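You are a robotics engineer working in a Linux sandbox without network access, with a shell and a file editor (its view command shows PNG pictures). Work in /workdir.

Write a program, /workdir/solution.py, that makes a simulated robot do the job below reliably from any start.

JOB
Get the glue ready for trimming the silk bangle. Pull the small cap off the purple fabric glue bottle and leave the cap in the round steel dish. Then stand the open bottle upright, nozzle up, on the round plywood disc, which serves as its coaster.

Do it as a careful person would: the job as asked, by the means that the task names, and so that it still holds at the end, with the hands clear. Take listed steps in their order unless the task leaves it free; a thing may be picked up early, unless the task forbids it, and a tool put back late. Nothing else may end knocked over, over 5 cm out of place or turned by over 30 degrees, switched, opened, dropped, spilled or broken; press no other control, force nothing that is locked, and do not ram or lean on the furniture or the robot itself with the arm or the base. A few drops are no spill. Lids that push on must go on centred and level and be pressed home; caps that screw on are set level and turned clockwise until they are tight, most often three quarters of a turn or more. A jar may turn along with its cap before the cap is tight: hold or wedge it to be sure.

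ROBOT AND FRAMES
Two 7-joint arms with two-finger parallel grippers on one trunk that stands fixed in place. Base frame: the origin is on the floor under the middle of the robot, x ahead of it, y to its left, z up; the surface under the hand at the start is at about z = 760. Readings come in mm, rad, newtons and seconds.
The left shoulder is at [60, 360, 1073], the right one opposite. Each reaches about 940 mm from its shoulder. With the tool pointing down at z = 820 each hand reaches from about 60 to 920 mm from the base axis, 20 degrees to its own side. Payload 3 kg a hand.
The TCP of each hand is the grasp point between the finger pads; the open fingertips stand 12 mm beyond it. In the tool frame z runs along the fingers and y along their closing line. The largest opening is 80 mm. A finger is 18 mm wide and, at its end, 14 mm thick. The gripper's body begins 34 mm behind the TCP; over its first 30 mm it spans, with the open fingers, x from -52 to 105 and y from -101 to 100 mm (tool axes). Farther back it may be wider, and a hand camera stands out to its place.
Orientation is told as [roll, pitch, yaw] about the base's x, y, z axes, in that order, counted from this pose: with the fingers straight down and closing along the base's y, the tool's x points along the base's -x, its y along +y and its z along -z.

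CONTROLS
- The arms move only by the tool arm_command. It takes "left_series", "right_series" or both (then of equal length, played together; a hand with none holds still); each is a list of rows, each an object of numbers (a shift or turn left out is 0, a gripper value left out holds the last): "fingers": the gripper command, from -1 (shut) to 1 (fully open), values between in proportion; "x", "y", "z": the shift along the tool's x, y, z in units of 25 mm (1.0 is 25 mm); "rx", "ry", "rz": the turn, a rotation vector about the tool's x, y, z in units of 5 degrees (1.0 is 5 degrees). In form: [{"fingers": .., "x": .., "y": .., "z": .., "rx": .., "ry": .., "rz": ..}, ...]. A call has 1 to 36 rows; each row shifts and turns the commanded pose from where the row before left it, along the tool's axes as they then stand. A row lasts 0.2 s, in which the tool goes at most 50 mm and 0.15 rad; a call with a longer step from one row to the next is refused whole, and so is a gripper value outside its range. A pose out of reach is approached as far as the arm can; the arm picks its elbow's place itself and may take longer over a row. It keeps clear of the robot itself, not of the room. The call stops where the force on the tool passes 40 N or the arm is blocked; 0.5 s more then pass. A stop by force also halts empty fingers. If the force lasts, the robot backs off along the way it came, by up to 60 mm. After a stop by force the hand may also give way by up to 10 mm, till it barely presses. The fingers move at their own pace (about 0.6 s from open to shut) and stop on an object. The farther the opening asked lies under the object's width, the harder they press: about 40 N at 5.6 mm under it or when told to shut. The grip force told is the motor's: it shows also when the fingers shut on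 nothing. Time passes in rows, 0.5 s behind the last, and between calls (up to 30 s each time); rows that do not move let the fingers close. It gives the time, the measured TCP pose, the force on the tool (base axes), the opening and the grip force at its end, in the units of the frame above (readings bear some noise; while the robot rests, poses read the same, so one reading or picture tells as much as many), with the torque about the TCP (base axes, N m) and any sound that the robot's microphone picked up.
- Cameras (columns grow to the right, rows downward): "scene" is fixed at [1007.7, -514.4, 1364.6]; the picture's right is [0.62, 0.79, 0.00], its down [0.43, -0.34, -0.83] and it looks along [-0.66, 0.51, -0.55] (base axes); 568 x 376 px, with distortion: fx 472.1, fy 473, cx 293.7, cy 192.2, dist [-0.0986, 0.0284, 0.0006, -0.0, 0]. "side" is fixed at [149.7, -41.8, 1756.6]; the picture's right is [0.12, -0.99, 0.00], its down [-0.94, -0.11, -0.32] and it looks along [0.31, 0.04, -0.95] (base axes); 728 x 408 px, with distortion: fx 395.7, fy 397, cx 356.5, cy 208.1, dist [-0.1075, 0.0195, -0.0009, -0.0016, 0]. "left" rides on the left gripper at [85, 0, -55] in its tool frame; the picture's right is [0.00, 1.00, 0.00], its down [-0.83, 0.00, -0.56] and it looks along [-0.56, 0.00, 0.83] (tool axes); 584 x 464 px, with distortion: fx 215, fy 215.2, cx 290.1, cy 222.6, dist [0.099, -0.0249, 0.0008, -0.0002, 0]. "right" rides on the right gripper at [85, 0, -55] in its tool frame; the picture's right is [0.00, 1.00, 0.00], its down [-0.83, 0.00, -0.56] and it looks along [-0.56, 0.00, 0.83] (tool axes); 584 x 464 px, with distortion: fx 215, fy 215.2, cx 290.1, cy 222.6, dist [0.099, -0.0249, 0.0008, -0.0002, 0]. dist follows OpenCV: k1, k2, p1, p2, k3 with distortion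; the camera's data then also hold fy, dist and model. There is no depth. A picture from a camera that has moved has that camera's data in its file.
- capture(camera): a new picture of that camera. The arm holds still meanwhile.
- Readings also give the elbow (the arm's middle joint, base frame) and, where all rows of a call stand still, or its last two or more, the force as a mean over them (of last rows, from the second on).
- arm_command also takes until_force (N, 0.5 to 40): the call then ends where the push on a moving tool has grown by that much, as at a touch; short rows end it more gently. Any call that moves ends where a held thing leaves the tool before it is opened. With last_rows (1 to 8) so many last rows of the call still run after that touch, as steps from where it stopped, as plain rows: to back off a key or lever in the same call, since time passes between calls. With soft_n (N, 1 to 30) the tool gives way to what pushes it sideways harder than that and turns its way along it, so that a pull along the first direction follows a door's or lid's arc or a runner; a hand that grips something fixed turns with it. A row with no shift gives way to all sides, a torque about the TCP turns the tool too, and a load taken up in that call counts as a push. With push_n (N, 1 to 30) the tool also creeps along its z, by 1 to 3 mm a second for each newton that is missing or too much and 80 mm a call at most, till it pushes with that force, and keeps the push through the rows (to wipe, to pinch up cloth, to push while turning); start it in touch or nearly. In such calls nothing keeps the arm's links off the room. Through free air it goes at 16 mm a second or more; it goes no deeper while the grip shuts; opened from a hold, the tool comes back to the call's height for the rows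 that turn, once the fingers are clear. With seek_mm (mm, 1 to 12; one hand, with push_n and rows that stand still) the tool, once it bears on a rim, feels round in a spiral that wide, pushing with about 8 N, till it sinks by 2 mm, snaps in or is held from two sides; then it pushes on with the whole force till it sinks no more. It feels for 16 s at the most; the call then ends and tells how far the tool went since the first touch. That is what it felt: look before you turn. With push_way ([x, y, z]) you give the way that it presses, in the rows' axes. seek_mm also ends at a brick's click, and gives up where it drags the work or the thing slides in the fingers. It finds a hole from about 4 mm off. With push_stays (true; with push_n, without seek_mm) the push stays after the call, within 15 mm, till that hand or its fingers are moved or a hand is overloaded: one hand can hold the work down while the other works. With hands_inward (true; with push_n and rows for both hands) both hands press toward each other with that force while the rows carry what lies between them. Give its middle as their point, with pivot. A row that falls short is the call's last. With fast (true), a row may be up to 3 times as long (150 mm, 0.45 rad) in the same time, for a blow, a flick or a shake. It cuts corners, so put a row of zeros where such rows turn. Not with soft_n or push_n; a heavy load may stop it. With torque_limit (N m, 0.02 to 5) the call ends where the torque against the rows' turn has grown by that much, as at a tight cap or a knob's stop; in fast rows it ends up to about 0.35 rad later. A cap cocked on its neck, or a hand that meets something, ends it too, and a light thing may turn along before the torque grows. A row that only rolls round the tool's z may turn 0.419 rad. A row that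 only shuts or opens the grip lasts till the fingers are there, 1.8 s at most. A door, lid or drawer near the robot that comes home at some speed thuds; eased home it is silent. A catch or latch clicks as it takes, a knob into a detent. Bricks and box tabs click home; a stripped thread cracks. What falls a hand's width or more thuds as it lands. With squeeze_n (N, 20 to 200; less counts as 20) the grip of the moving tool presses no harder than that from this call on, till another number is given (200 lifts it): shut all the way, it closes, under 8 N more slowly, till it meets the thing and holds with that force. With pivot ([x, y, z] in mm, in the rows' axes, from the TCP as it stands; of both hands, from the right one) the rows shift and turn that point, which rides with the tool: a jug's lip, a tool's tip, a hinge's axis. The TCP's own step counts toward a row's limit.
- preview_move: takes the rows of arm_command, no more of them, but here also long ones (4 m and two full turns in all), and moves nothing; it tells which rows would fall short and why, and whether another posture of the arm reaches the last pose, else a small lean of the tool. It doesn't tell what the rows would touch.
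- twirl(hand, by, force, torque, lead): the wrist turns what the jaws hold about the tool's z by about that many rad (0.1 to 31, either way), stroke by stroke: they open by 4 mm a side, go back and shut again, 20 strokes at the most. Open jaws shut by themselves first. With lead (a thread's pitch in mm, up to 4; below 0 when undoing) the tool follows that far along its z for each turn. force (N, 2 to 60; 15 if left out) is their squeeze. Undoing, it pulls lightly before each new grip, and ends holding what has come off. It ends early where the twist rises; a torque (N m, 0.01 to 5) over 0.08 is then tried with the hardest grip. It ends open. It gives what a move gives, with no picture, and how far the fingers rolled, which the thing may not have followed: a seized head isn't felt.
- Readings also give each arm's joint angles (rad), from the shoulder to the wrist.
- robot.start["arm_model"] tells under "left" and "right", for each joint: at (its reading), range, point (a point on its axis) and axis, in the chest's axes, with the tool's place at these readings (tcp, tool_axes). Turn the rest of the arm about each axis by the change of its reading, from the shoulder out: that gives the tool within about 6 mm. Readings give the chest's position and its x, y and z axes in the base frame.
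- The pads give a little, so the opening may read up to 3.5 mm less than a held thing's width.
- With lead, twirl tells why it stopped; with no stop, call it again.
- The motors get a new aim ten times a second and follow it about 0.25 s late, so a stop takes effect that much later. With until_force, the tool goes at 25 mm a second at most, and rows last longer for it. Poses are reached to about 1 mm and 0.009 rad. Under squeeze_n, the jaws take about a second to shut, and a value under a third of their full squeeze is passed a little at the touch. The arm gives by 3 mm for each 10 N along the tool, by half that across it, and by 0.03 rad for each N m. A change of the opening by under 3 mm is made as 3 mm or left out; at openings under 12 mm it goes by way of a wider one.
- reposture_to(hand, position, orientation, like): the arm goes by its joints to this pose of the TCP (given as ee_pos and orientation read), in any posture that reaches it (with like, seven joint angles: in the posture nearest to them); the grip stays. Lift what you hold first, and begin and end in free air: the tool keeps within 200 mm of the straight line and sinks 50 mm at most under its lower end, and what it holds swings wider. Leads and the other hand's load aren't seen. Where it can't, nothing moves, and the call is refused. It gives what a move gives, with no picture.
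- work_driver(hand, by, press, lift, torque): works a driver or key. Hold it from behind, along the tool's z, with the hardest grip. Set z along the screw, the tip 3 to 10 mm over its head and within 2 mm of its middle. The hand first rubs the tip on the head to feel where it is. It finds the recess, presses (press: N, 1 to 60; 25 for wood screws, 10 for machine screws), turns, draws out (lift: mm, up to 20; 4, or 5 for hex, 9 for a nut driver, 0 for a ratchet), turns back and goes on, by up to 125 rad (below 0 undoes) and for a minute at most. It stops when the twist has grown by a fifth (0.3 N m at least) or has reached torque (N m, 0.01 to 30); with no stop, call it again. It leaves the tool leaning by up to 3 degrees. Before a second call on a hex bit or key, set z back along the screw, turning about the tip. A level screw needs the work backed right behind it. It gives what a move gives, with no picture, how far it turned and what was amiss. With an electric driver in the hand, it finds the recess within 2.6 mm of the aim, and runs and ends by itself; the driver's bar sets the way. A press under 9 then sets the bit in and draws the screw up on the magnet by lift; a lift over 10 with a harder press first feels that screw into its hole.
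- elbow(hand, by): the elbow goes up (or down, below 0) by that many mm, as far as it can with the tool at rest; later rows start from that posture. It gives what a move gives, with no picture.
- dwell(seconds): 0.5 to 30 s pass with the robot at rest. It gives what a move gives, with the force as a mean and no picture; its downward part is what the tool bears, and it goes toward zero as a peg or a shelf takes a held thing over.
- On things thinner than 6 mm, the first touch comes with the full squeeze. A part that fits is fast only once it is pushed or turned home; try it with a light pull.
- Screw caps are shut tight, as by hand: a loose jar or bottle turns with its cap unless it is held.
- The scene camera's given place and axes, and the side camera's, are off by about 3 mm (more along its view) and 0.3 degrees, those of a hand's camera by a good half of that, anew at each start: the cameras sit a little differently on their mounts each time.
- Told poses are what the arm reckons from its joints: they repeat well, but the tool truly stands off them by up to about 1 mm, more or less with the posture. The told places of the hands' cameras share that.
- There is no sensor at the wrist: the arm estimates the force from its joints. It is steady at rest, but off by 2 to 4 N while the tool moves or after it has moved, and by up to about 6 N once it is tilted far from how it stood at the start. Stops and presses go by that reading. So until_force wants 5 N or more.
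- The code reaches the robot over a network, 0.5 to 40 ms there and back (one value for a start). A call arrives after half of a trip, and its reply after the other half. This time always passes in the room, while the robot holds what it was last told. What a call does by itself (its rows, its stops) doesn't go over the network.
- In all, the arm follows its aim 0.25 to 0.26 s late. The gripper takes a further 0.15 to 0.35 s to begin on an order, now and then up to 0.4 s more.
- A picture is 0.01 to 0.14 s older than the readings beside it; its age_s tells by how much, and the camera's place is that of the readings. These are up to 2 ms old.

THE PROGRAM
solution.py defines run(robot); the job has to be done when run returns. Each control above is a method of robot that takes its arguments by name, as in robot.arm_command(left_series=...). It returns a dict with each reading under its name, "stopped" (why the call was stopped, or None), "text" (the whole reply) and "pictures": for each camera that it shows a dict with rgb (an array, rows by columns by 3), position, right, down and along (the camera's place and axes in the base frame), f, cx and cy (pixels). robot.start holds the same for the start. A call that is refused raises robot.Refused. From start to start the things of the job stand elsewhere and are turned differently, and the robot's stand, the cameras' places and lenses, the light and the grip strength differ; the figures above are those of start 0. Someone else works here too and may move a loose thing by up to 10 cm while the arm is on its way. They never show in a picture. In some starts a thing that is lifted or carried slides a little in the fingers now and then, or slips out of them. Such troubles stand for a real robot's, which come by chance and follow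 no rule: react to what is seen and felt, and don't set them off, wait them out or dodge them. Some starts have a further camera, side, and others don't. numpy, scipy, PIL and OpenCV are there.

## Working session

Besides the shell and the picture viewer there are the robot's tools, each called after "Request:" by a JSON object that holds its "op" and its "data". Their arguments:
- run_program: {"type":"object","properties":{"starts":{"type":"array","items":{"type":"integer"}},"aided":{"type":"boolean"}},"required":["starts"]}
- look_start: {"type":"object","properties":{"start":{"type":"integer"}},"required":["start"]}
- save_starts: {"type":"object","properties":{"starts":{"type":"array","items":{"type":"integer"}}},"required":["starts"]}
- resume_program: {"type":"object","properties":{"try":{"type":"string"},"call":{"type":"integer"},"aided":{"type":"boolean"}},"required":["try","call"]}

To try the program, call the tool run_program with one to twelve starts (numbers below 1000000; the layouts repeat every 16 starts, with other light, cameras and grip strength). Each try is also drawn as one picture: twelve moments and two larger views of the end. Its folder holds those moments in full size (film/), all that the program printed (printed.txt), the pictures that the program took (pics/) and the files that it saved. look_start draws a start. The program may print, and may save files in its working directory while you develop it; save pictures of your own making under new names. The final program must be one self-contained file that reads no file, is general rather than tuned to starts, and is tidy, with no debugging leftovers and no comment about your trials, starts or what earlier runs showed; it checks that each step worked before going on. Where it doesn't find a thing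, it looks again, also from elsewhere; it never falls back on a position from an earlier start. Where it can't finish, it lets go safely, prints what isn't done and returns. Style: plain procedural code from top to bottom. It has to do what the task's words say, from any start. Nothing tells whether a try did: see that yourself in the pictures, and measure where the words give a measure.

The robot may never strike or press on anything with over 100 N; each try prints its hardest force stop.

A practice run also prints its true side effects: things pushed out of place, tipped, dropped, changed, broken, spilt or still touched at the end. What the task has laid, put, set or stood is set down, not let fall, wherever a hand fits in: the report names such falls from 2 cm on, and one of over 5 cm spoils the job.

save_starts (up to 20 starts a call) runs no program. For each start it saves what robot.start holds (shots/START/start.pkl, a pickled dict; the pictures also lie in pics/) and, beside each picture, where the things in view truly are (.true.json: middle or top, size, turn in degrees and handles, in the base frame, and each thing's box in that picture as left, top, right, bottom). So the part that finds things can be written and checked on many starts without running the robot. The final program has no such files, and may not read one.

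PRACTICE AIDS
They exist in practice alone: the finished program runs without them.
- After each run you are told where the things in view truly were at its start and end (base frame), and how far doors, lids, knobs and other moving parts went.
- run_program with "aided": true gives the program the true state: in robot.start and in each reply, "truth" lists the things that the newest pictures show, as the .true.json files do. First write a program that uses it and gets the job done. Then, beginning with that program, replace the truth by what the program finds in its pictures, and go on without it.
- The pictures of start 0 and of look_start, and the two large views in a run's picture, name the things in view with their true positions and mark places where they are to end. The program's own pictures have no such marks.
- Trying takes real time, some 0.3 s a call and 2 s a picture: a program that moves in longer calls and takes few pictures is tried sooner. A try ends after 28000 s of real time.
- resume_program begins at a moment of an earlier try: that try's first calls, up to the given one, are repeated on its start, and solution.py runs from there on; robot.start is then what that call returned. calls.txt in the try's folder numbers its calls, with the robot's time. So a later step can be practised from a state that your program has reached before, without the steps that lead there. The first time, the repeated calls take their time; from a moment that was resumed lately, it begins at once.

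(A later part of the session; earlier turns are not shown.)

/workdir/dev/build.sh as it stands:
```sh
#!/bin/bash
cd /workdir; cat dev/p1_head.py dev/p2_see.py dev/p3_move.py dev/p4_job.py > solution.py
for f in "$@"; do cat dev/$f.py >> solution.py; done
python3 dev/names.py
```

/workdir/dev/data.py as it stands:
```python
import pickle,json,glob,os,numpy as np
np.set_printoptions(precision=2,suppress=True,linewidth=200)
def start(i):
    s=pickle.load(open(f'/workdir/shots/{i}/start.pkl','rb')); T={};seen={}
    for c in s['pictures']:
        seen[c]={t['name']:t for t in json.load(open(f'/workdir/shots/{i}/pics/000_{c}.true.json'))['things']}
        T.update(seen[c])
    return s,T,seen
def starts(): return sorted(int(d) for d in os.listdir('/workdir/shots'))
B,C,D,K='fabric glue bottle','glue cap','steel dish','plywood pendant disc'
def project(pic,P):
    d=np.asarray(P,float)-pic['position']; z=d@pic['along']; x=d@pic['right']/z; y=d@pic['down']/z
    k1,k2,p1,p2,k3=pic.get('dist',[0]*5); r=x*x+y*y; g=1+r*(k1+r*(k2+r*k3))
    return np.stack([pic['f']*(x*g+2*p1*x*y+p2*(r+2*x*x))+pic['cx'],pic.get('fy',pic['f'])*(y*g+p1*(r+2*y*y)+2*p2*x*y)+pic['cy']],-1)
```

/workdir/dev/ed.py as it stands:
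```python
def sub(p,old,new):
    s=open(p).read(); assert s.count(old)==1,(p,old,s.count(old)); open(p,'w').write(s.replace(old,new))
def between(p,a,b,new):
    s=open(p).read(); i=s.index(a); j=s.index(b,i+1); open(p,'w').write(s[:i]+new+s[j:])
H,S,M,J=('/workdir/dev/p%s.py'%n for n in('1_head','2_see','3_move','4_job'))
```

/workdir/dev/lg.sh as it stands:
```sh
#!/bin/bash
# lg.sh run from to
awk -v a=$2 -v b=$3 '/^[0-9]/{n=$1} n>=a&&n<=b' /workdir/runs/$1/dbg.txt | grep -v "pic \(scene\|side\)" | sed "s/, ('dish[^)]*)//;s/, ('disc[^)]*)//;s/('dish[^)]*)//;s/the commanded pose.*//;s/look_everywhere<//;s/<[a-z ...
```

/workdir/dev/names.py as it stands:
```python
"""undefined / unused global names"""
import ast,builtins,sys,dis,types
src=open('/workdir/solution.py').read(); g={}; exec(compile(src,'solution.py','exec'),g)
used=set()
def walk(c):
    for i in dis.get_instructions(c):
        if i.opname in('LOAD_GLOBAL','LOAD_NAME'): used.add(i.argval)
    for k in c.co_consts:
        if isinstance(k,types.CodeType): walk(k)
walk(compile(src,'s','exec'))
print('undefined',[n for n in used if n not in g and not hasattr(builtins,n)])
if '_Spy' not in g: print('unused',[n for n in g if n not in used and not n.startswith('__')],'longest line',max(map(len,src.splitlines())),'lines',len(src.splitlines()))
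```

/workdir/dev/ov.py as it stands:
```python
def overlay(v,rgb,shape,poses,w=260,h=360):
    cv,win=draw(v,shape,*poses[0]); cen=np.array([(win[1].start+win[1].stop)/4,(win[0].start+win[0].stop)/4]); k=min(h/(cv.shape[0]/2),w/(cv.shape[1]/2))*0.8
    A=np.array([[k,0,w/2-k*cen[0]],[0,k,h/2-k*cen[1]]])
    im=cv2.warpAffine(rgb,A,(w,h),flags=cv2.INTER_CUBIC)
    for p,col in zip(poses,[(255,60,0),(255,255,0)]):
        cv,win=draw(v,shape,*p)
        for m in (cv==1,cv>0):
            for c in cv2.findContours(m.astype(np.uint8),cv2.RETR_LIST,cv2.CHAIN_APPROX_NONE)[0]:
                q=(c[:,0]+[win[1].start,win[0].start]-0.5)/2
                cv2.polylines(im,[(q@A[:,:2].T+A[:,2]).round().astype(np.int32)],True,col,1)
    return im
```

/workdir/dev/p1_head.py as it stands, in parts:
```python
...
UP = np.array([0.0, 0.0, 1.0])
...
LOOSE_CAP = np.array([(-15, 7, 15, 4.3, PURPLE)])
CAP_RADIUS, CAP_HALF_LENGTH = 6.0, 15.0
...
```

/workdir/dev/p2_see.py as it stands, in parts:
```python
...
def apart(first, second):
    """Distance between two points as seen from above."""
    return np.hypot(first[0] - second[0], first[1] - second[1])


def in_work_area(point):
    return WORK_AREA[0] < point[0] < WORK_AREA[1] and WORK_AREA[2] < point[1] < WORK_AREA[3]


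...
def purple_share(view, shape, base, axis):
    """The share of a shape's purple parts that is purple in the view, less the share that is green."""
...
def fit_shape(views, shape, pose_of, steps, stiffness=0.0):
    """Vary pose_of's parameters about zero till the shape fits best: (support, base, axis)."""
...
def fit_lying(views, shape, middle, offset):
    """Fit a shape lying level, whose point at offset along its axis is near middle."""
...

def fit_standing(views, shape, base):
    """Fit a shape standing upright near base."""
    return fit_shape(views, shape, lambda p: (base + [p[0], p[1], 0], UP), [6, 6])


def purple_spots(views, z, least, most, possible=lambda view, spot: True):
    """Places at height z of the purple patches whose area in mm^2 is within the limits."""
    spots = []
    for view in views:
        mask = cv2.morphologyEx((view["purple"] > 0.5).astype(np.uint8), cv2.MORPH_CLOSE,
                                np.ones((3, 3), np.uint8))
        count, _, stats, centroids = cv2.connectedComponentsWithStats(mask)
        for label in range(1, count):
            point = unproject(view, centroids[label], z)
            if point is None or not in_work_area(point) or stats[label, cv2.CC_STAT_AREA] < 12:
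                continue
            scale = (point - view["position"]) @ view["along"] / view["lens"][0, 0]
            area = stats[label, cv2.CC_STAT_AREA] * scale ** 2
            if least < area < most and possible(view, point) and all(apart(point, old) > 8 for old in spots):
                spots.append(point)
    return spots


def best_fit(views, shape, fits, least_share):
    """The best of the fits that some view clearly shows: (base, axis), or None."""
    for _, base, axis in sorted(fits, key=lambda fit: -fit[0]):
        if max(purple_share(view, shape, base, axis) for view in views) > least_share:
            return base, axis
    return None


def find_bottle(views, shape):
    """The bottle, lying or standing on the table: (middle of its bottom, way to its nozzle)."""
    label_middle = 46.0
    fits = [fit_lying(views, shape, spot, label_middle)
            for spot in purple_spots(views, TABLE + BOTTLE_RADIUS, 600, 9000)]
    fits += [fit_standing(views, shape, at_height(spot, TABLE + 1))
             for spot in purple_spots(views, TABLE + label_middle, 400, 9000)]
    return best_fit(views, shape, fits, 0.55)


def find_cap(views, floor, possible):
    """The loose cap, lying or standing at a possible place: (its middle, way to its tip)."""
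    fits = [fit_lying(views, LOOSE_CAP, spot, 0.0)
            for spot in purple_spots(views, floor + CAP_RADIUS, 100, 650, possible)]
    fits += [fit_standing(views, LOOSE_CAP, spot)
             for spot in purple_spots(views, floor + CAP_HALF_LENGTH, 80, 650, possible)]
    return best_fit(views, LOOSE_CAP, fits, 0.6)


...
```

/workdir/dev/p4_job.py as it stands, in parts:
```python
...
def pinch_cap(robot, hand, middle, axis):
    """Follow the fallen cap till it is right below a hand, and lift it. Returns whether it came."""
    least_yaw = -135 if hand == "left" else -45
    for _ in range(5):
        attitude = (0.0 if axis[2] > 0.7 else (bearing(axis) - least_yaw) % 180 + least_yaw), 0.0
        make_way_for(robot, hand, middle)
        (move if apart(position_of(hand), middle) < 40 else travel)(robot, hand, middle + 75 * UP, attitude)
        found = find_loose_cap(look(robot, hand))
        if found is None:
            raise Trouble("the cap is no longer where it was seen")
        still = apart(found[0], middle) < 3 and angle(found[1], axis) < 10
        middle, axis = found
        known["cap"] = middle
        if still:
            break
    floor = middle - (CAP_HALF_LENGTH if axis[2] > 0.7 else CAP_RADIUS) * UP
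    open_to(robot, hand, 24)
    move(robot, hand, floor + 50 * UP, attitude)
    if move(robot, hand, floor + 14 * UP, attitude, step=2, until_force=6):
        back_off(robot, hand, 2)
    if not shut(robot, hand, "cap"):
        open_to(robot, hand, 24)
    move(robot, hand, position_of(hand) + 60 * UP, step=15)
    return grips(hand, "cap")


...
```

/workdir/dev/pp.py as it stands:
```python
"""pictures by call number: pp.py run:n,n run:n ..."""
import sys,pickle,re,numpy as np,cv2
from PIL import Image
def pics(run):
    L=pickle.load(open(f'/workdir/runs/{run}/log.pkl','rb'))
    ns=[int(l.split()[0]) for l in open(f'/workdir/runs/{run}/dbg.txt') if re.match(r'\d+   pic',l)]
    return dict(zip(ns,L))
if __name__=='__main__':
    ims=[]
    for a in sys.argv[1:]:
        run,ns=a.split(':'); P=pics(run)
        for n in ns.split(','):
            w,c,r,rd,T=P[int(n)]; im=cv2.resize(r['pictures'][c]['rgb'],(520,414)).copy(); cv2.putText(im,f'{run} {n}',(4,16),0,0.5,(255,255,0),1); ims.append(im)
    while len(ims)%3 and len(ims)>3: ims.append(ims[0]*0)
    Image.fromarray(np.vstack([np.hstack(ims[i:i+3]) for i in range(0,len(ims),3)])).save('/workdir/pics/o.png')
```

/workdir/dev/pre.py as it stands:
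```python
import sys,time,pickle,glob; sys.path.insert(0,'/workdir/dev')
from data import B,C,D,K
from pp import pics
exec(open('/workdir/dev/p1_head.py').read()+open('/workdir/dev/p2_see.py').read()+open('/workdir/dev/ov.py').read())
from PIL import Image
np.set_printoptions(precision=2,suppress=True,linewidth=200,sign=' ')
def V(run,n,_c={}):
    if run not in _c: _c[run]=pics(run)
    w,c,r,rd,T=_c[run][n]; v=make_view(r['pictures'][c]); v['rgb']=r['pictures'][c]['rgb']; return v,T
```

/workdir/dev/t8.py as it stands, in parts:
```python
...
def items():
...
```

```bash
cd /workdir; dev/lg.sh 010_start17 58 86 | cut -c1-150; grep "^\(79\|81\|77\|75\|73\) " runs/010_start17/dbg.txt | cut -c1-250; python3 dev/pp.py 010_start29:51,53,62
```

```text
58 80.3 L pull_cap_off [532, -57, 835] [1, 65, 91] F [0, 1, 2] w 12.6 37.8 q [0.3, 0.6, 0.3, 2.0, 1.8, 0.8, 0.5]  
    HOOK drop left
59 dwell
60 86.1 L back_off [532, 16, 868] [0, 65, 90] F [1, 0, 0] w 40.6 37.8 q [0.2, 0.5, 0.3, 2.2, 1.6, 0.9, 0.5]  
61   pic right leave_cap_in_dish [('ttle', [531, -168, 846], 0), (' cap', [531, -59, 775], 0)]
62 87.5 L open_to [532, 16, 868] [0, 65, 90] F [1, 0, 0] w 80.1 37.8 q [0.2, 0.5, 0.3, 2.2, 1.6, 0.9, 0.5]  
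64   pic right search [('ttle', [531, -168, 846], 0), (' cap', [531, -59, 775], 0)]
65   pic left search [('ttle', [531, -168, 846], 0), (' cap', [531, -59, 775], 0)]
67 90.1 L rise [531, 17, 1010] [0, 65, 90] F [2, 1, -1] w 80.1 37.8 q [0.1, 0.1, 0.3, 2.3, 1.5, 0.9, 0.8]  
68 94.8 L travel [449, 449, 1038] [0, 0, 0] F [1, 0, -1] w 80.1 37.8 q [-0.1, -0.4, -0.1, 2.6, -0.0, 1.0, -0.2]  
69 96.3 R carry [530, -169, 892] [1, 76, -89] F [-1, 0, -2] w 80.1 37.8 q [-0.4, 0.4, 0.4, 2.3, 1.4, 1.2, 0.5]  
70 99.0 R carry [500, 98, 890] [0, 76, -90] F [-1, 0, -1] w 80.1 37.8 q [0.0, 0.6, 0.6, 2.1, 1.8, 0.8, 0.4]  
71 100.7 R carry [500, 97, 852] [-1, 76, -91] F [-1, -1, -2] w 80.1 37.8 q [0.0, 0.7, 0.6, 2.1, 1.8, 0.8, 0.3]  
72 103.5 R carry [500, 98, 841] [0, 75, -90] F [0, 0, -1] w 80.1 37.8 q [0.0, 0.7, 0.6, 2.0, 1.8, 0.8, 0.3]  stopped in row 11 (right hand): the force
73 104.8 R open_to [500, 98, 841] [0, 75, -90] F [0, 0, -1] w 80.1 70.0 q [0.0, 0.7, 0.6, 2.0, 1.8, 0.8, 0.3]  
74 106.3 R back_off [499, 49, 853] [0, 75, -90] F [-2, 1, -2] w 80.1 70.0 q [-0.0, 0.6, 0.6, 2.2, 1.8, 0.9, 0.3]  
75 107.8 R release_bottle [499, 1, 906] [0, 75, -90] F [-1, -1, -1] w 80.1 70.0 q [-0.2, 0.4, 0.6, 2.3, 1.7, 0.9, 0.4]  
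76 109.5 R rise [499, 1, 1009] [0, 75, -90] F [-1, 0, 0] w 80.1 70.0 q [-0.2, 0.1, 0.6, 2.4, 1.7, 1.0, 0.7]  
77 114.4 R travel [531, -59, 1011] [0, 0, 0] F [0, 2, 0] w 80.1 70.0 q [0.0, 0.1, 0.5, 2.1, -0.1, 0.9, 0.6]  
78 116.5 R travel [532, -58, 850] [0, 0, 0] F [1, 0, 0] w 80.1 70.0 q [0.1, 0.4, 0.5, 2.2, -0.3, 0.6, 0.8]  
79   pic right pinch_cap [('ttle', [500, 98, 833], 0), (' cap', [531, -59, 775], 0)]
80 117.8 R pinch_cap [528, -58, 850] [0, 0, 0] F [0, 1, 0] w 80.1 70.0 q [0.1, 0.4, 0.5, 2.2, -0.3, 0.6, 0.8]  
81   pic right pinch_cap [('ttle', [500, 98, 833], 0), (' cap', [531, -59, 775], 0)]
82 119.4 R open_to [529, -58, 850] [0, 0, 0] F [0, 0, 1] w 80.1 24.4 q [0.1, 0.4, 0.5, 2.2, -0.3, 0.6, 0.8]  
83 120.7 R pinch_cap [527, -58, 810] [0, 0, -1] F [0, 0, 1] w 80.1 24.4 q [0.1, 0.5, 0.4, 2.2, -0.4, 0.5, 0.8]  
84 125.5 R pinch_cap [528, -58, 774] [0, 0, 0] F [0, 0, 0] w 80.1 24.4 q [0.2, 0.6, 0.3, 2.1, -0.4, 0.5, 0.9]  
85 127.0 R shut [528, -58, 774] [0, 0, 0] F [0, 0, 0] w 80.1 12.9 q [0.2, 0.6, 0.3, 2.1, -0.4, 0.5, 0.9]  
86 128.9 R pinch_cap [527, -58, 834] [0, 0, 0] F [-1, 1, 1] w 80.1 12.9 q [0.1, 0.5, 0.4, 2.2, -0.3, 0.6, 0.8]  
73 104.8 R open_to<release_bottle [500, 98, 841] [0, 75, -90] F [0, 0, -1] w 80.1 70.0 q [0.0, 0.7, 0.6, 2.0, 1.8, 0.8, 0.3]  
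75 107.8 R release_bottle<stand_bottle_on_table [499, 1, 906] [0, 75, -90] F [-1, -1, -1] w 80.1 70.0 q [-0.2, 0.4, 0.6, 2.3, 1.7, 0.9, 0.4]  
77 114.4 R travel<pinch_cap [531, -59, 1011] [0, 0, 0] F [0, 2, 0] w 80.1 70.0 q [0.0, 0.1, 0.5, 2.1, -0.1, 0.9, 0.6]  
79   pic right pinch_cap<pick_up_cap [('ttle', [500, 98, 833], 0), ('dish', [417, -106, 776], 0), ('disc', [633, 124, 761], 0), (' cap', [531, -59, 775], 0)]
81   pic right pinch_cap<pick_up_cap [('ttle', [500, 98, 833], 0), ('dish', [414, -127, 776], 0), ('disc', [633, 124, 761], 0), (' cap', [531, -59, 775], 0)]
```

View /workdir/pics/o.png

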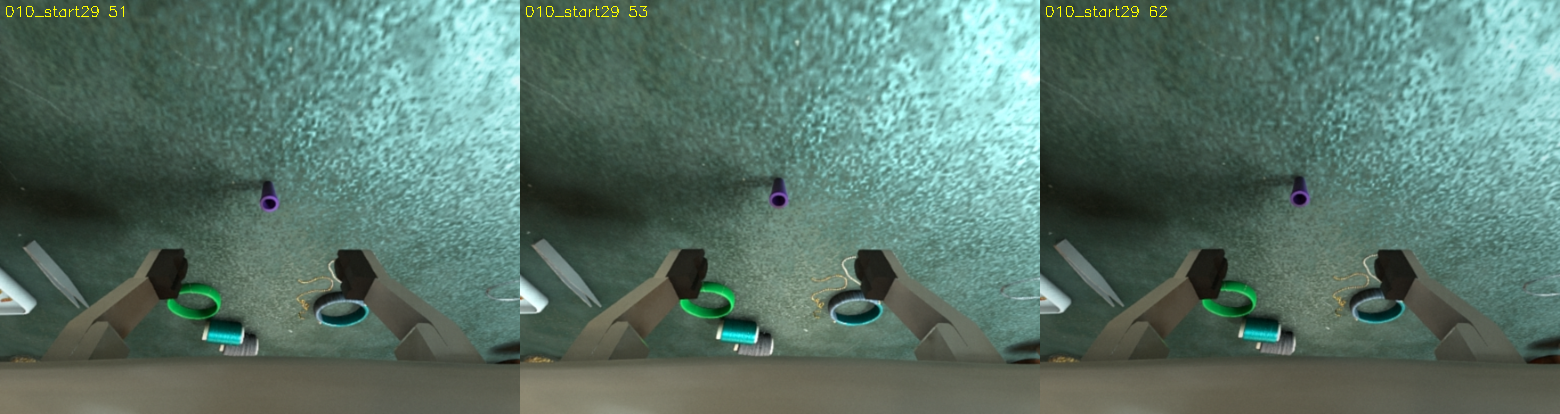

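```bash
cd /workdir; cat > /tmp/a.py <<'E'
exec(open('/workdir/dev/pre.py').read())
import os
rows=[]
for d in sorted(glob.glob('/workdir/runs/0*')):
    run=os.path.basename(d)
    if not os.path.exists(d+'/log.pkl') or run<'006': continue
    P=pics(run); last=None
    for n,(w,c,r,rd,T) in P.items():
        if (w.startswith('pinch_cap') or w.startswith('pick_up_cap')) and C in T and T[C]['centre'][2]<790:
            if run=='010_start29' and n>75: continue
            v,T=V(run,n); t=np.array(T[C]['centre'],float)
            floor=767 if apart(t,T[D]['centre'])<40 else 760
            near=lambda view,s: apart(s,t)<30
            out=[]
            for sp in purple_spots([v],floor+6,20,2000,near):
                f=fit_lying([v],LOOSE_CAP,sp,0.); out.append('L %4d %.2f %s'%(f[0],purple_share(v,LOOSE_CAP,*f[1:]),np.round(f[1]-t)))
            for sp in purple_spots([v],floor+15,20,2000,near):
                for sgn in (1,-1):
                    f=fit_shape([v],LOOSE_CAP,lambda p:(sp+[p[0],p[1],0],sgn*UP),[6,6]); out.append('S%+d %4d %.2f %s'%(sgn,f[0],purple_share(v,LOOSE_CAP,*f[1:]),np.round(f[1]-t)))
            print(run,n,T[C]['tilt'],floor,' | '.join(out[:3]))
E
python3 /tmp/a.py
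```

```text
006_start6 61 94 767 L 1253 0.96 [ 0.  1.  1.] | S+1  455 0.46 [ 10.  15.  10.] | S-1  610 0.57 [  9.  18.  10.]
006_start6 63 94 767 L 1083 0.89 [ 2. -1.  1.] | S+1  866 0.85 [-2. -0. 10.] | S-1  882 0.82 [-5. -1. 10.]
007_start15 111 94 760 L 1871 0.99 [ 0. -1.  1.] | S+1 1425 0.94 [-2. -0. 10.] | S-1 1596 0.93 [-5.  0. 10.]
007_start15 113 94 760 L 1823 0.99 [ 0. -1.  1.] | S+1 1386 0.90 [-6.  2. 10.] | S-1 1563 0.93 [-5.  1. 10.]
007_start15 145 94 760 L 1807 0.99 [-0. -1.  1.] | S+1 1425 0.94 [-2.  0. 10.] | S-1 1584 0.93 [-5.  1. 10.]
007_start15 177 94 760 L 1826 0.99 [-0. -1.  1.] | S+1 1409 0.90 [-6.  2. 10.] | S-1 1596 0.93 [-5.  1. 10.]
007_start2 53 95 767 L 1043 0.84 [-0. -1.  1.] | S+1  848 0.82 [-4. -0. 10.] | S-1  845 0.78 [-7.  1. 10.]
010_start17 79 0 760 L 1428 0.74 [ 6.  1. -9.] | S+1 1546 0.94 [-3.  1.  0.] | S-1 1216 0.70 [-6.  1.  0.]
010_start17 81 0 760 L 1425 0.76 [ 6.  1. -9.] | S+1 1537 0.94 [-3.  1.  0.] | S-1 1221 0.70 [-6.  1.  0.]
010_start17 148 94 760 L 1753 0.84 [-0. -1.  1.] | S+1 1628 0.90 [-2.  7. 10.] | S-1 1182 0.63 [-3. 10. 10.]
010_start29 51 180 760 L 1120 0.51 [ 3.  1. -9.] | S+1 1010 0.60 [ 1.  1.  0.] | S-1 1357 0.73 [-3.  1.  0.]
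010_start29 53 180 760 L 1057 0.43 [ 1.  1. -9.] | S+1  988 0.57 [ 1.  1.  0.] | S-1 1315 0.69 [-3.  1.  0.]
010_start29 62 180 760 L 1086 0.45 [ 2.  0. -9.] | S+1 1004 0.59 [ 1.  0.  0.] | S-1 1351 0.71 [-3.  0.  0.]
010_start29 71 180 760 L 1081 0.44 [ 2.  0. -9.] | S+1  997 0.58 [ 1.  1.  0.] | S-1 1335 0.70 [-3.  1.  0.]
```

```bash
cd /workdir; python3 - <<'E'
exec(open('/workdir/dev/ed.py').read())
between(S,'def fit_standing','def purple_spots','''def fit_standing(views, shape, base, axis=UP):
    """Fit a shape standing upright, or on its head, near base."""
    return fit_shape(views, shape, lambda p: (base + [p[0], p[1], 0], axis), [6, 6])


''')
sub(S,'''    fits += [fit_standing(views, LOOSE_CAP, spot)
             for spot in purple_spots(views, floor + CAP_HALF_LENGTH, 80, 650, possible)]
    return best_fit(views, LOOSE_CAP, fits, 0.6)''','''    fits += [fit_standing(views, LOOSE_CAP, spot, axis) for axis in (UP, -UP)
             for spot in purple_spots(views, floor + CAP_HALF_LENGTH, 80, 650, possible)]
    return best_fit(views, LOOSE_CAP, fits)''')
sub(S,'def best_fit(views, shape, fits, least_share):','def best_fit(views, shape, fits):')
sub(S,'for view in views) > least_share:','for view in views) > 0.55:')
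sub(S,'best_fit(views, shape, fits, 0.55)','best_fit(views, shape, fits)')
sub(J,'attitude = (0.0 if axis[2] > 0.7 else','attitude = (0.0 if axis[2] else')
sub(J,'(CAP_HALF_LENGTH if axis[2] > 0.7 else CAP_RADIUS)','(CAP_HALF_LENGTH if axis[2] else CAP_RADIUS)')
E
grep -n "axis\[2\]" dev/p4_job.py; python3 -c "
from scipy.spatial.transform import Rotation as R
print([R.from_euler('z',d,degrees=True).as_matrix()[2,0] for d in (13.3,99,181.7,-77)])"
```

```text
31:    if axis[2] > 0.7:
238:        attitude = (0.0 if axis[2] else (bearing(axis) - least_yaw) % 180 + least_yaw), 0.0
249:    floor = middle - (CAP_HALF_LENGTH if axis[2] else CAP_RADIUS) * UP
[np.float64(0.0), np.float64(0.0), np.float64(0.0), np.float64(-0.0)]
```

```bash
cd /workdir; python3 - <<'E'
exec(open('/workdir/dev/ed.py').read())
sub(H,'def in_work_area','''def is_steep(axis):
    return abs(axis[2]) > 0.7


def in_work_area''')
sub(J,'    if axis[2] > 0.7:','    if is_steep(axis):')
sub(J,'attitude = (0.0 if axis[2] else','attitude = (0.0 if is_steep(axis) else')
sub(J,'(CAP_HALF_LENGTH if axis[2] else CAP_RADIUS)','(CAP_HALF_LENGTH if is_steep(axis) else CAP_RADIUS)')
E
dev/build.sh dbg
```

```text
undefined ['HOOK']Traceback (most recent call last):
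  File "<stdin>", line 2, in <module>
  File "<string>", line 2, in sub
AssertionError: ('/workdir/dev/p1_head.py', 'def in_work_area', 0)
```

Request:
{"op": "run_program", "data": {"starts": [33,38,39,40,43,45,46,36], "aided": true}}

```text
start 33: the program ran to its end; ended at 105 s after 75 calls; force stops 0; side effects: none; picture: runs/011_start33/film.png
truly, at the start (base frame, mm): fabric glue bottle middle [682.0, 53.0, 779.0], turned 94.0 degrees; steel dish middle [428.0, -33.0, 776.0], turned 27.0 degrees; plywood pendant disc middle [633.0, 124.0, 761.0], turned -91.0 degrees; silk strand middle [636.0, 501.0, 761.0]; round stone middle [671.0, -230.0, 765.0], turned 35.0 degrees; round stone middle [677.0, -243.0, 765.0], turned -14.0 degrees; round stone middle [682.0, -259.0, 765.0], turned 57.0 degrees; oval stone middle [670.0, -279.0, 765.0], turned -11.0 degrees; oval stone middle [655.0, -293.0, 765.0], turned -83.0 degrees; oval stone middle [704.0, -250.0, 765.0], turned 33.0 degrees; oval stone middle [706.0, -230.0, 765.0], turned -57.0 degrees; stone tray middle [685.0, -275.0, 767.0], turned -90.0 degrees; oval stone middle [686.0, -287.0, 765.0], turned -80.0 degrees; round stone middle [697.0, -278.0, 765.0], turned 70.0 degrees; round stone middle [717.0, -258.0, 765.0], turned -21.0 degrees; tweezer leg middle [673.0, -150.0, 764.0], turned to -0.0 degrees (shut 0.0, open 5.0)
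truly, at the end (base frame, mm): fabric glue bottle middle [634.0, 122.0, 836.0], turned -15.0 degrees; steel dish middle [428.0, -33.0, 776.0], turned 27.0 degrees; plywood pendant disc middle [633.0, 124.0, 761.0], turned -91.0 degrees; plastic bangle middle [735.0, -4.0, 766.0], turned -90.0 degrees; pearl bead chain middle [679.0, 174.0, 761.0]; tweezers middle [685.0, -144.0, 764.0], turned -2.0 degrees; silk thread spool middle [803.0, 30.0, 774.0], turned 166.0 degrees; gold chain offcut middle [725.0, 227.0, 761.0], turned -90.0 degrees; gold chain offcut middle [713.0, 202.0, 761.0], turned -90.0 degrees; tweezer leg middle [673.0, -150.0, 764.0], turned to -0.0 degrees (shut 0.0, open 5.0); gold ball chain middle [723.0, 151.0, 761.0]; peacock silk bangle middle [751.0, 192.0, 766.0], turned -90.0 degrees; glue cap middle [427.0, -34.0, 772.0], turned -93.0 degrees; silk thread spool middle [840.0, 51.0, 774.0], turned 165.0 degrees; silk strand middle [636.0, 501.0, 761.0]; silk strand middle [700.0, 479.0, 761.0]
truly, parts that move: tweezer leg turns from 0 (shut) to 5 (open) degrees: -0 at the start, -0 to -0 on the way, -0 at the end; glue gun trigger turns from 0 (shut) to 22 (open) degrees: -0 at the start, -0 to -0 on the way, -0 at the end
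The job is done.

start 38: the program ran to its end; ended at 159 s after 116 calls; force stops 0; side effects: none; picture: runs/011_start38/film.png
truly, at the start (base frame, mm): fabric glue bottle middle [732.0, 53.0, 779.0], turned 94.0 degrees; steel dish middle [543.0, 149.0, 776.0], turned -139.0 degrees; plywood pendant disc middle [575.0, -291.0, 761.0], turned -131.0 degrees; pearl bead chain middle [729.0, 174.0, 761.0]; glue cap middle [669.0, 49.0, 779.0], turned 94.0 degrees; gold ball chain middle [773.0, 151.0, 761.0]; peacock silk bangle middle [801.0, 192.0, 766.0], turned -90.0 degrees; oval stone middle [705.0, -293.0, 765.0], turned -83.0 degrees; round stone middle [721.0, -230.0, 765.0], turned 35.0 degrees; round stone middle [727.0, -243.0, 765.0], turned -14.0 degrees; oval stone middle [720.0, -279.0, 765.0], turned -11.0 degrees; tweezer leg middle [723.0, -150.0, 764.0], turned to -0.0 degrees (shut 0.0, open 5.0); silk strand middle [686.0, 501.0, 761.0]; round stone middle [732.0, -259.0, 765.0], turned 57.0 degrees; tweezers middle [735.0, -144.0, 764.0], turned -2.0 degrees; white stone strip middle [740.0, -230.0, 765.0], turned 59.0 degrees
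truly, at the end (base frame, mm): fabric glue bottle middle [576.0, -293.0, 836.0], turned -15.0 degrees; steel dish middle [543.0, 149.0, 776.0], turned -139.0 degrees; plywood pendant disc middle [575.0, -291.0, 761.0], turned -131.0 degrees; oval stone middle [705.0, -293.0, 765.0], turned -83.0 degrees; oval stone middle [720.0, -279.0, 765.0], turned -11.0 degrees; tweezers middle [735.0, -144.0, 764.0], turned -2.0 degrees; tweezer leg middle [723.0, -150.0, 764.0], turned to -0.0 degrees (shut 0.0, open 5.0); oval stone middle [736.0, -287.0, 765.0], turned -80.0 degrees; stone tray middle [735.0, -275.0, 767.0], turned -90.0 degrees; round stone middle [747.0, -278.0, 765.0], turned 70.0 degrees; round stone middle [732.0, -259.0, 765.0], turned 57.0 degrees; round stone middle [721.0, -230.0, 765.0], turned 35.0 degrees; round stone middle [727.0, -243.0, 765.0], turned -14.0 degrees; white stone strip middle [740.0, -230.0, 765.0], turned 59.0 degrees; oval stone middle [754.0, -250.0, 765.0], turned 33.0 degrees; glue gun trigger middle [800.0, -538.0, 776.0], turned to -0.0 degrees (shut 0.0, open 22.0)
truly, parts that move: tweezer leg turns from 0 (shut) to 5 (open) degrees: -0 at the start, -0 to -0 on the way, -0 at the end; glue gun trigger turns from 0 (shut) to 22 (open) degrees: -0 at the start, -0 to -0 on the way, -0 at the end
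Trying again: the bottle slipped out of the right hand
Trying again: the bottle slipped out of the right hand
The job is done.

start 39: the program ran to its end; ended at 101 s after 76 calls; force stops 0; side effects: none; picture: runs/011_start39/film.png
truly, at the start (base frame, mm): fabric glue bottle middle [632.0, 103.0, 779.0], turned 94.0 degrees; steel dish middle [412.0, 318.0, 776.0], turned 111.0 degrees; plywood pendant disc middle [465.0, 32.0, 761.0], turned 175.0 degrees; round stone middle [647.0, -228.0, 765.0], turned 70.0 degrees; oval stone middle [636.0, -237.0, 765.0], turned -80.0 degrees; round stone middle [633.0, -209.0, 765.0], turned 57.0 degrees; round stone middle [667.0, -208.0, 765.0], turned -21.0 degrees; oval stone middle [654.0, -200.0, 765.0], turned 33.0 degrees; oval stone middle [620.0, -229.0, 765.0], turned -11.0 degrees; stone tray middle [635.0, -225.0, 767.0], turned -90.0 degrees; round stone middle [627.0, -193.0, 765.0], turned -14.0 degrees; blue stone strip middle [622.0, -259.0, 765.0], turned -8.0 degrees; oval stone middle [606.0, -243.0, 765.0], turned -83.0 degrees; white stone strip middle [640.0, -180.0, 765.0], turned 59.0 degrees; oval stone middle [656.0, -180.0, 765.0], turned -57.0 degrees; red stone strip middle [672.0, -178.0, 765.0], turned -81.0 degrees
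truly, at the end (base frame, mm): fabric glue bottle middle [467.0, 31.0, 836.0], turned -15.0 degrees; steel dish middle [412.0, 318.0, 776.0], turned 111.0 degrees; plywood pendant disc middle [465.0, 32.0, 761.0], turned 175.0 degrees; glue cap middle [407.0, 314.0, 772.0], turned -89.0 degrees; tweezers middle [635.0, -94.0, 764.0], turned -2.0 degrees; tweezer leg middle [623.0, -100.0, 764.0], turned to -0.0 degrees (shut 0.0, open 5.0); round stone middle [621.0, -180.0, 765.0], turned 35.0 degrees; round stone middle [627.0, -193.0, 765.0], turned -14.0 degrees; round stone middle [633.0, -209.0, 765.0], turned 57.0 degrees; oval stone middle [606.0, -243.0, 765.0], turned -83.0 degrees; oval stone middle [620.0, -229.0, 765.0], turned -11.0 degrees; oval stone middle [656.0, -180.0, 765.0], turned -57.0 degrees; oval stone middle [654.0, -200.0, 765.0], turned 33.0 degrees; stone tray middle [635.0, -225.0, 767.0], turned -90.0 degrees; pearl bead chain middle [629.0, 224.0, 761.0]; oval stone middle [636.0, -237.0, 765.0], turned -80.0 degrees
truly, parts that move: tweezer leg turns from 0 (shut) to 5 (open) degrees: -0 at the start, -0 to -0 on the way, -0 at the end
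The job is done.

start 40: the program ran to its end; ended at 248 s after 185 calls; force stops 0; side effects: none; picture: runs/011_start40/film.png
truly, at the start (base frame, mm): fabric glue bottle middle [682.0, 103.0, 779.0], turned 94.0 degrees; steel dish middle [558.0, 292.0, 776.0], turned -148.0 degrees; plywood pendant disc middle [607.0, -31.0, 761.0], turned -18.0 degrees; pearl bead chain middle [679.0, 224.0, 761.0]; tweezer leg middle [673.0, -100.0, 764.0], turned to -0.0 degrees (shut 0.0, open 5.0); tweezers middle [685.0, -94.0, 764.0], turned -2.0 degrees; round stone middle [671.0, -180.0, 765.0], turned 35.0 degrees; round stone middle [677.0, -193.0, 765.0], turned -14.0 degrees; peacock silk bangle middle [751.0, 242.0, 766.0], turned -90.0 degrees; oval stone middle [656.0, -243.0, 765.0], turned -83.0 degrees; gold ball chain middle [723.0, 201.0, 761.0]; round stone middle [683.0, -209.0, 765.0], turned 57.0 degrees; oval stone middle [670.0, -229.0, 765.0], turned -11.0 degrees; oval stone middle [706.0, -180.0, 765.0], turned -57.0 degrees; stone tray middle [685.0, -225.0, 767.0], turned -90.0 degrees; oval stone middle [704.0, -200.0, 765.0], turned 33.0 degrees
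truly, at the end (base frame, mm): fabric glue bottle middle [609.0, -37.0, 836.0], turned 13.0 degrees; steel dish middle [558.0, 292.0, 776.0], turned -148.0 degrees; plywood pendant disc middle [607.0, -31.0, 761.0], turned -18.0 degrees; round stone middle [671.0, -180.0, 765.0], turned 35.0 degrees; round stone middle [677.0, -193.0, 765.0], turned -14.0 degrees; tweezer leg middle [673.0, -100.0, 764.0], turned to -0.0 degrees (shut 0.0, open 5.0); tweezers middle [685.0, -94.0, 764.0], turned -2.0 degrees; round stone middle [683.0, -209.0, 765.0], turned 57.0 degrees; oval stone middle [706.0, -180.0, 765.0], turned -57.0 degrees; oval stone middle [704.0, -200.0, 765.0], turned 33.0 degrees; stone tray middle [685.0, -225.0, 767.0], turned -90.0 degrees; round stone middle [717.0, -208.0, 765.0], turned -21.0 degrees; glue cap middle [557.0, 292.0, 782.0], turned 23.0 degrees; pearl bead chain middle [679.0, 224.0, 761.0]; gold ball chain middle [723.0, 201.0, 761.0]; plastic bangle middle [736.0, 46.0, 766.0], turned -90.0 degrees
truly, parts that move: tweezer leg turns from 0 (shut) to 5 (open) degrees: -0 at the start, -0 to -0 on the way, -0 at the end
Trying again: the bottle slipped out of the right hand
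Trying again: the bottle slipped out of the right hand
Trying again: the bottle slipped out of the right hand
Trying again: the cap slipped out of the left hand
Trying again: the cap slipped out of the left hand
Trying again: the cap slipped out of the left hand
The job is done.

start 43: the program ran to its end; ended at 178 s after 133 calls; force stops 0; side effects: none; picture: runs/011_start43/film.png
truly, at the start (base frame, mm): fabric glue bottle middle [682.0, 103.0, 779.0], turned 94.0 degrees; steel dish middle [576.0, 225.0, 776.0], turned -79.0 degrees; plywood pendant disc middle [520.0, 95.0, 761.0], turned 20.0 degrees; tweezer leg middle [673.0, -99.0, 764.0], turned to -0.0 degrees (shut 0.0, open 5.0); tweezers middle [685.0, -94.0, 764.0], turned -2.0 degrees; round stone middle [671.0, -180.0, 765.0], turned 35.0 degrees; round stone middle [677.0, -193.0, 765.0], turned -14.0 degrees; round stone middle [683.0, -209.0, 765.0], turned 57.0 degrees; oval stone middle [706.0, -180.0, 765.0], turned -57.0 degrees; oval stone middle [670.0, -229.0, 765.0], turned -11.0 degrees; oval stone middle [704.0, -200.0, 765.0], turned 33.0 degrees; oval stone middle [656.0, -243.0, 765.0], turned -83.0 degrees; stone tray middle [685.0, -225.0, 767.0], turned -90.0 degrees; round stone middle [697.0, -228.0, 765.0], turned 70.0 degrees; oval stone middle [686.0, -237.0, 765.0], turned -80.0 degrees; round stone middle [717.0, -208.0, 765.0], turned -21.0 degrees
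truly, at the end (base frame, mm): fabric glue bottle middle [521.0, 96.0, 836.0], turned -16.0 degrees; steel dish middle [576.0, 225.0, 776.0], turned -79.0 degrees; plywood pendant disc middle [520.0, 95.0, 761.0], turned 20.0 degrees; glue cap middle [577.0, 224.0, 772.0], turned -88.0 degrees; tweezers middle [685.0, -94.0, 764.0], turned -2.0 degrees; tweezer leg middle [673.0, -99.0, 764.0], turned to -0.0 degrees (shut 0.0, open 5.0); pearl bead chain middle [679.0, 224.0, 761.0]; round stone middle [671.0, -180.0, 765.0], turned 35.0 degrees; plastic bangle middle [736.0, 46.0, 766.0], turned -90.0 degrees; round stone middle [677.0, -193.0, 765.0], turned -14.0 degrees; oval stone middle [706.0, -180.0, 765.0], turned -57.0 degrees; gold chain offcut middle [713.0, 252.0, 761.0], turned -90.0 degrees; stone tray middle [685.0, -225.0, 767.0], turned -90.0 degrees; gold ball chain middle [723.0, 201.0, 761.0]; peacock silk bangle middle [751.0, 242.0, 766.0], turned -90.0 degrees; silk thread spool middle [803.0, 80.0, 774.0], turned 166.0 degrees
truly, parts that move: tweezer leg turns from 0 (shut) to 5 (open) degrees: -0 at the start, -0 to -0 on the way, -0 at the end
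Trying again: the bottle slipped out of the right hand
Trying again: the bottle slipped out of the right hand
Trying again: the bottle slipped out of the right hand
The job is done.

start 45: the program ran to its end; ended at 99 s after 73 calls; force stops 0; side effects: none; picture: runs/011_start45/film.png
truly, at the start (base frame, mm): fabric glue bottle middle [732.0, 53.0, 779.0], turned 94.0 degrees; steel dish middle [443.0, 8.0, 776.0], turned 75.0 degrees; plywood pendant disc middle [509.0, -186.0, 761.0], turned 25.0 degrees; round stone middle [721.0, -230.0, 765.0], turned 35.0 degrees; oval stone middle [705.0, -293.0, 765.0], turned -83.0 degrees; round stone middle [727.0, -243.0, 765.0], turned -14.0 degrees; oval stone middle [720.0, -279.0, 765.0], turned -11.0 degrees; round stone middle [732.0, -259.0, 765.0], turned 57.0 degrees; tweezer leg middle [723.0, -150.0, 764.0], turned to -0.0 degrees (shut 0.0, open 5.0); tweezers middle [735.0, -144.0, 764.0], turned -2.0 degrees; stone tray middle [735.0, -275.0, 767.0], turned -90.0 degrees; oval stone middle [736.0, -287.0, 765.0], turned -80.0 degrees; oval stone middle [756.0, -230.0, 765.0], turned -57.0 degrees; oval stone middle [754.0, -250.0, 765.0], turned 33.0 degrees; round stone middle [747.0, -278.0, 765.0], turned 70.0 degrees; round stone middle [767.0, -258.0, 765.0], turned -21.0 degrees
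truly, at the end (base frame, mm): fabric glue bottle middle [508.0, -185.0, 836.0], turned -15.0 degrees; steel dish middle [443.0, 8.0, 776.0], turned 75.0 degrees; plywood pendant disc middle [509.0, -186.0, 761.0], turned 25.0 degrees; glue cap middle [440.0, 9.0, 772.0], turned -89.0 degrees; round stone middle [721.0, -230.0, 765.0], turned 35.0 degrees; oval stone middle [736.0, -287.0, 765.0], turned -80.0 degrees; stone tray middle [735.0, -275.0, 767.0], turned -90.0 degrees; round stone middle [747.0, -278.0, 765.0], turned 70.0 degrees; white stone strip middle [740.0, -230.0, 765.0], turned 59.0 degrees; oval stone middle [754.0, -250.0, 765.0], turned 33.0 degrees; oval stone middle [756.0, -230.0, 765.0], turned -57.0 degrees; round stone middle [767.0, -258.0, 765.0], turned -21.0 degrees; tweezer leg middle [723.0, -150.0, 764.0], turned to -0.0 degrees (shut 0.0, open 5.0); tweezers middle [735.0, -144.0, 764.0], turned -2.0 degrees; red stone strip middle [772.0, -228.0, 765.0], turned -81.0 degrees; plastic bangle middle [785.0, -4.0, 766.0], turned -90.0 degrees
truly, parts that move: tweezer leg turns from 0 (shut) to 5 (open) degrees: -0 at the start, -0 to -0 on the way, -0 at the end
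The job is done.

start 46: the program ran to its end; ended at 155 s after 123 calls; force stops 0; side effects: none; picture: runs/011_start46/film.png
truly, at the start (base frame, mm): fabric glue bottle middle [682.0, 103.0, 779.0], turned 94.0 degrees; steel dish middle [456.0, 390.0, 776.0], turned -168.0 degrees; plywood pendant disc middle [645.0, 14.0, 761.0], turned -114.0 degrees; oval stone middle [670.0, -229.0, 765.0], turned -11.0 degrees; oval stone middle [656.0, -243.0, 765.0], turned -83.0 degrees; round stone middle [683.0, -209.0, 765.0], turned 57.0 degrees; round stone middle [677.0, -193.0, 765.0], turned -14.0 degrees; round stone middle [671.0, -180.0, 765.0], turned 35.0 degrees; oval stone middle [686.0, -237.0, 765.0], turned -80.0 degrees; stone tray middle [685.0, -225.0, 767.0], turned -90.0 degrees; blue stone strip middle [672.0, -259.0, 765.0], turned -8.0 degrees; round stone middle [697.0, -228.0, 765.0], turned 70.0 degrees; white stone strip middle [690.0, -180.0, 765.0], turned 59.0 degrees; oval stone middle [704.0, -200.0, 765.0], turned 33.0 degrees; oval stone middle [706.0, -180.0, 765.0], turned -57.0 degrees; round stone middle [717.0, -208.0, 765.0], turned -21.0 degrees
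truly, at the end (base frame, mm): fabric glue bottle middle [645.0, 14.0, 836.0], turned -15.0 degrees; steel dish middle [456.0, 390.0, 776.0], turned -168.0 degrees; plywood pendant disc middle [645.0, 14.0, 761.0], turned -114.0 degrees; tweezer leg middle [673.0, -100.0, 764.0], turned to -0.0 degrees (shut 0.0, open 5.0); tweezers middle [685.0, -94.0, 764.0], turned -2.0 degrees; round stone middle [671.0, -180.0, 765.0], turned 35.0 degrees; white stone strip middle [690.0, -180.0, 765.0], turned 59.0 degrees; round stone middle [677.0, -193.0, 765.0], turned -14.0 degrees; oval stone middle [706.0, -180.0, 765.0], turned -57.0 degrees; pearl bead chain middle [679.0, 224.0, 761.0]; red stone strip middle [722.0, -178.0, 765.0], turned -81.0 degrees; round stone middle [683.0, -209.0, 765.0], turned 57.0 degrees; oval stone middle [704.0, -200.0, 765.0], turned 33.0 degrees; round stone middle [717.0, -208.0, 765.0], turned -21.0 degrees; oval stone middle [670.0, -229.0, 765.0], turned -11.0 degrees; stone tray middle [685.0, -225.0, 767.0], turned -90.0 degrees
truly, parts that move: tweezer leg turns from 0 (shut) to 5 (open) degrees: -0 at the start, -0 to -0 on the way, -0 at the end
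Trying again: the bottle slipped out of the right hand
Trying again: the bottle slipped out of the right hand
Trying again: the cap fell back on to the nozzle
The job is done.

start 36: the program ran to its end; ended at 95 s after 72 calls; force stops 0; side effects: none; picture: runs/011_start36/film.png
truly, at the start (base frame, mm): fabric glue bottle middle [732.0, 3.0, 779.0], turned 94.0 degrees; steel dish middle [460.0, 261.0, 776.0], turned 83.0 degrees; plywood pendant disc middle [553.0, -135.0, 761.0], turned -33.0 degrees; pearl bead chain middle [729.0, 124.0, 761.0]; glue cap middle [669.0, -1.0, 779.0], turned 94.0 degrees; tweezer leg middle [723.0, -200.0, 764.0], turned to -0.0 degrees (shut 0.0, open 5.0); tweezers middle [735.0, -194.0, 764.0], turned -2.0 degrees; round stone middle [721.0, -280.0, 765.0], turned 35.0 degrees; oval stone middle [705.0, -343.0, 765.0], turned -83.0 degrees; round stone middle [727.0, -293.0, 765.0], turned -14.0 degrees; oval stone middle [720.0, -329.0, 765.0], turned -11.0 degrees; gold ball chain middle [773.0, 101.0, 761.0]; round stone middle [732.0, -309.0, 765.0], turned 57.0 degrees; peacock silk bangle middle [801.0, 142.0, 766.0], turned -90.0 degrees; stone tray middle [735.0, -325.0, 767.0], turned -90.0 degrees; oval stone middle [756.0, -280.0, 765.0], turned -57.0 degrees
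truly, at the end (base frame, mm): fabric glue bottle middle [554.0, -136.0, 836.0], turned -14.0 degrees; steel dish middle [460.0, 261.0, 776.0], turned 83.0 degrees; plywood pendant disc middle [553.0, -135.0, 761.0], turned -33.0 degrees; round stone middle [721.0, -280.0, 765.0], turned 35.0 degrees; round stone middle [727.0, -293.0, 765.0], turned -14.0 degrees; tweezer leg middle [723.0, -200.0, 764.0], turned to -0.0 degrees (shut 0.0, open 5.0); tweezers middle [735.0, -194.0, 764.0], turned -2.0 degrees; oval stone middle [720.0, -329.0, 765.0], turned -11.0 degrees; round stone middle [732.0, -309.0, 765.0], turned 57.0 degrees; stone tray middle [735.0, -325.0, 767.0], turned -90.0 degrees; oval stone middle [736.0, -337.0, 765.0], turned -80.0 degrees; oval stone middle [756.0, -280.0, 765.0], turned -57.0 degrees; oval stone middle [754.0, -300.0, 765.0], turned 33.0 degrees; round stone middle [747.0, -328.0, 765.0], turned 70.0 degrees; round stone middle [767.0, -308.0, 765.0], turned -21.0 degrees; glue cap middle [456.0, 260.0, 772.0], turned -86.0 degrees
truly, parts that move: tweezer leg turns from 0 (shut) to 5 (open) degrees: -0 at the start, -0 to -0 on the way, -0 at the end
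The job is done.
```

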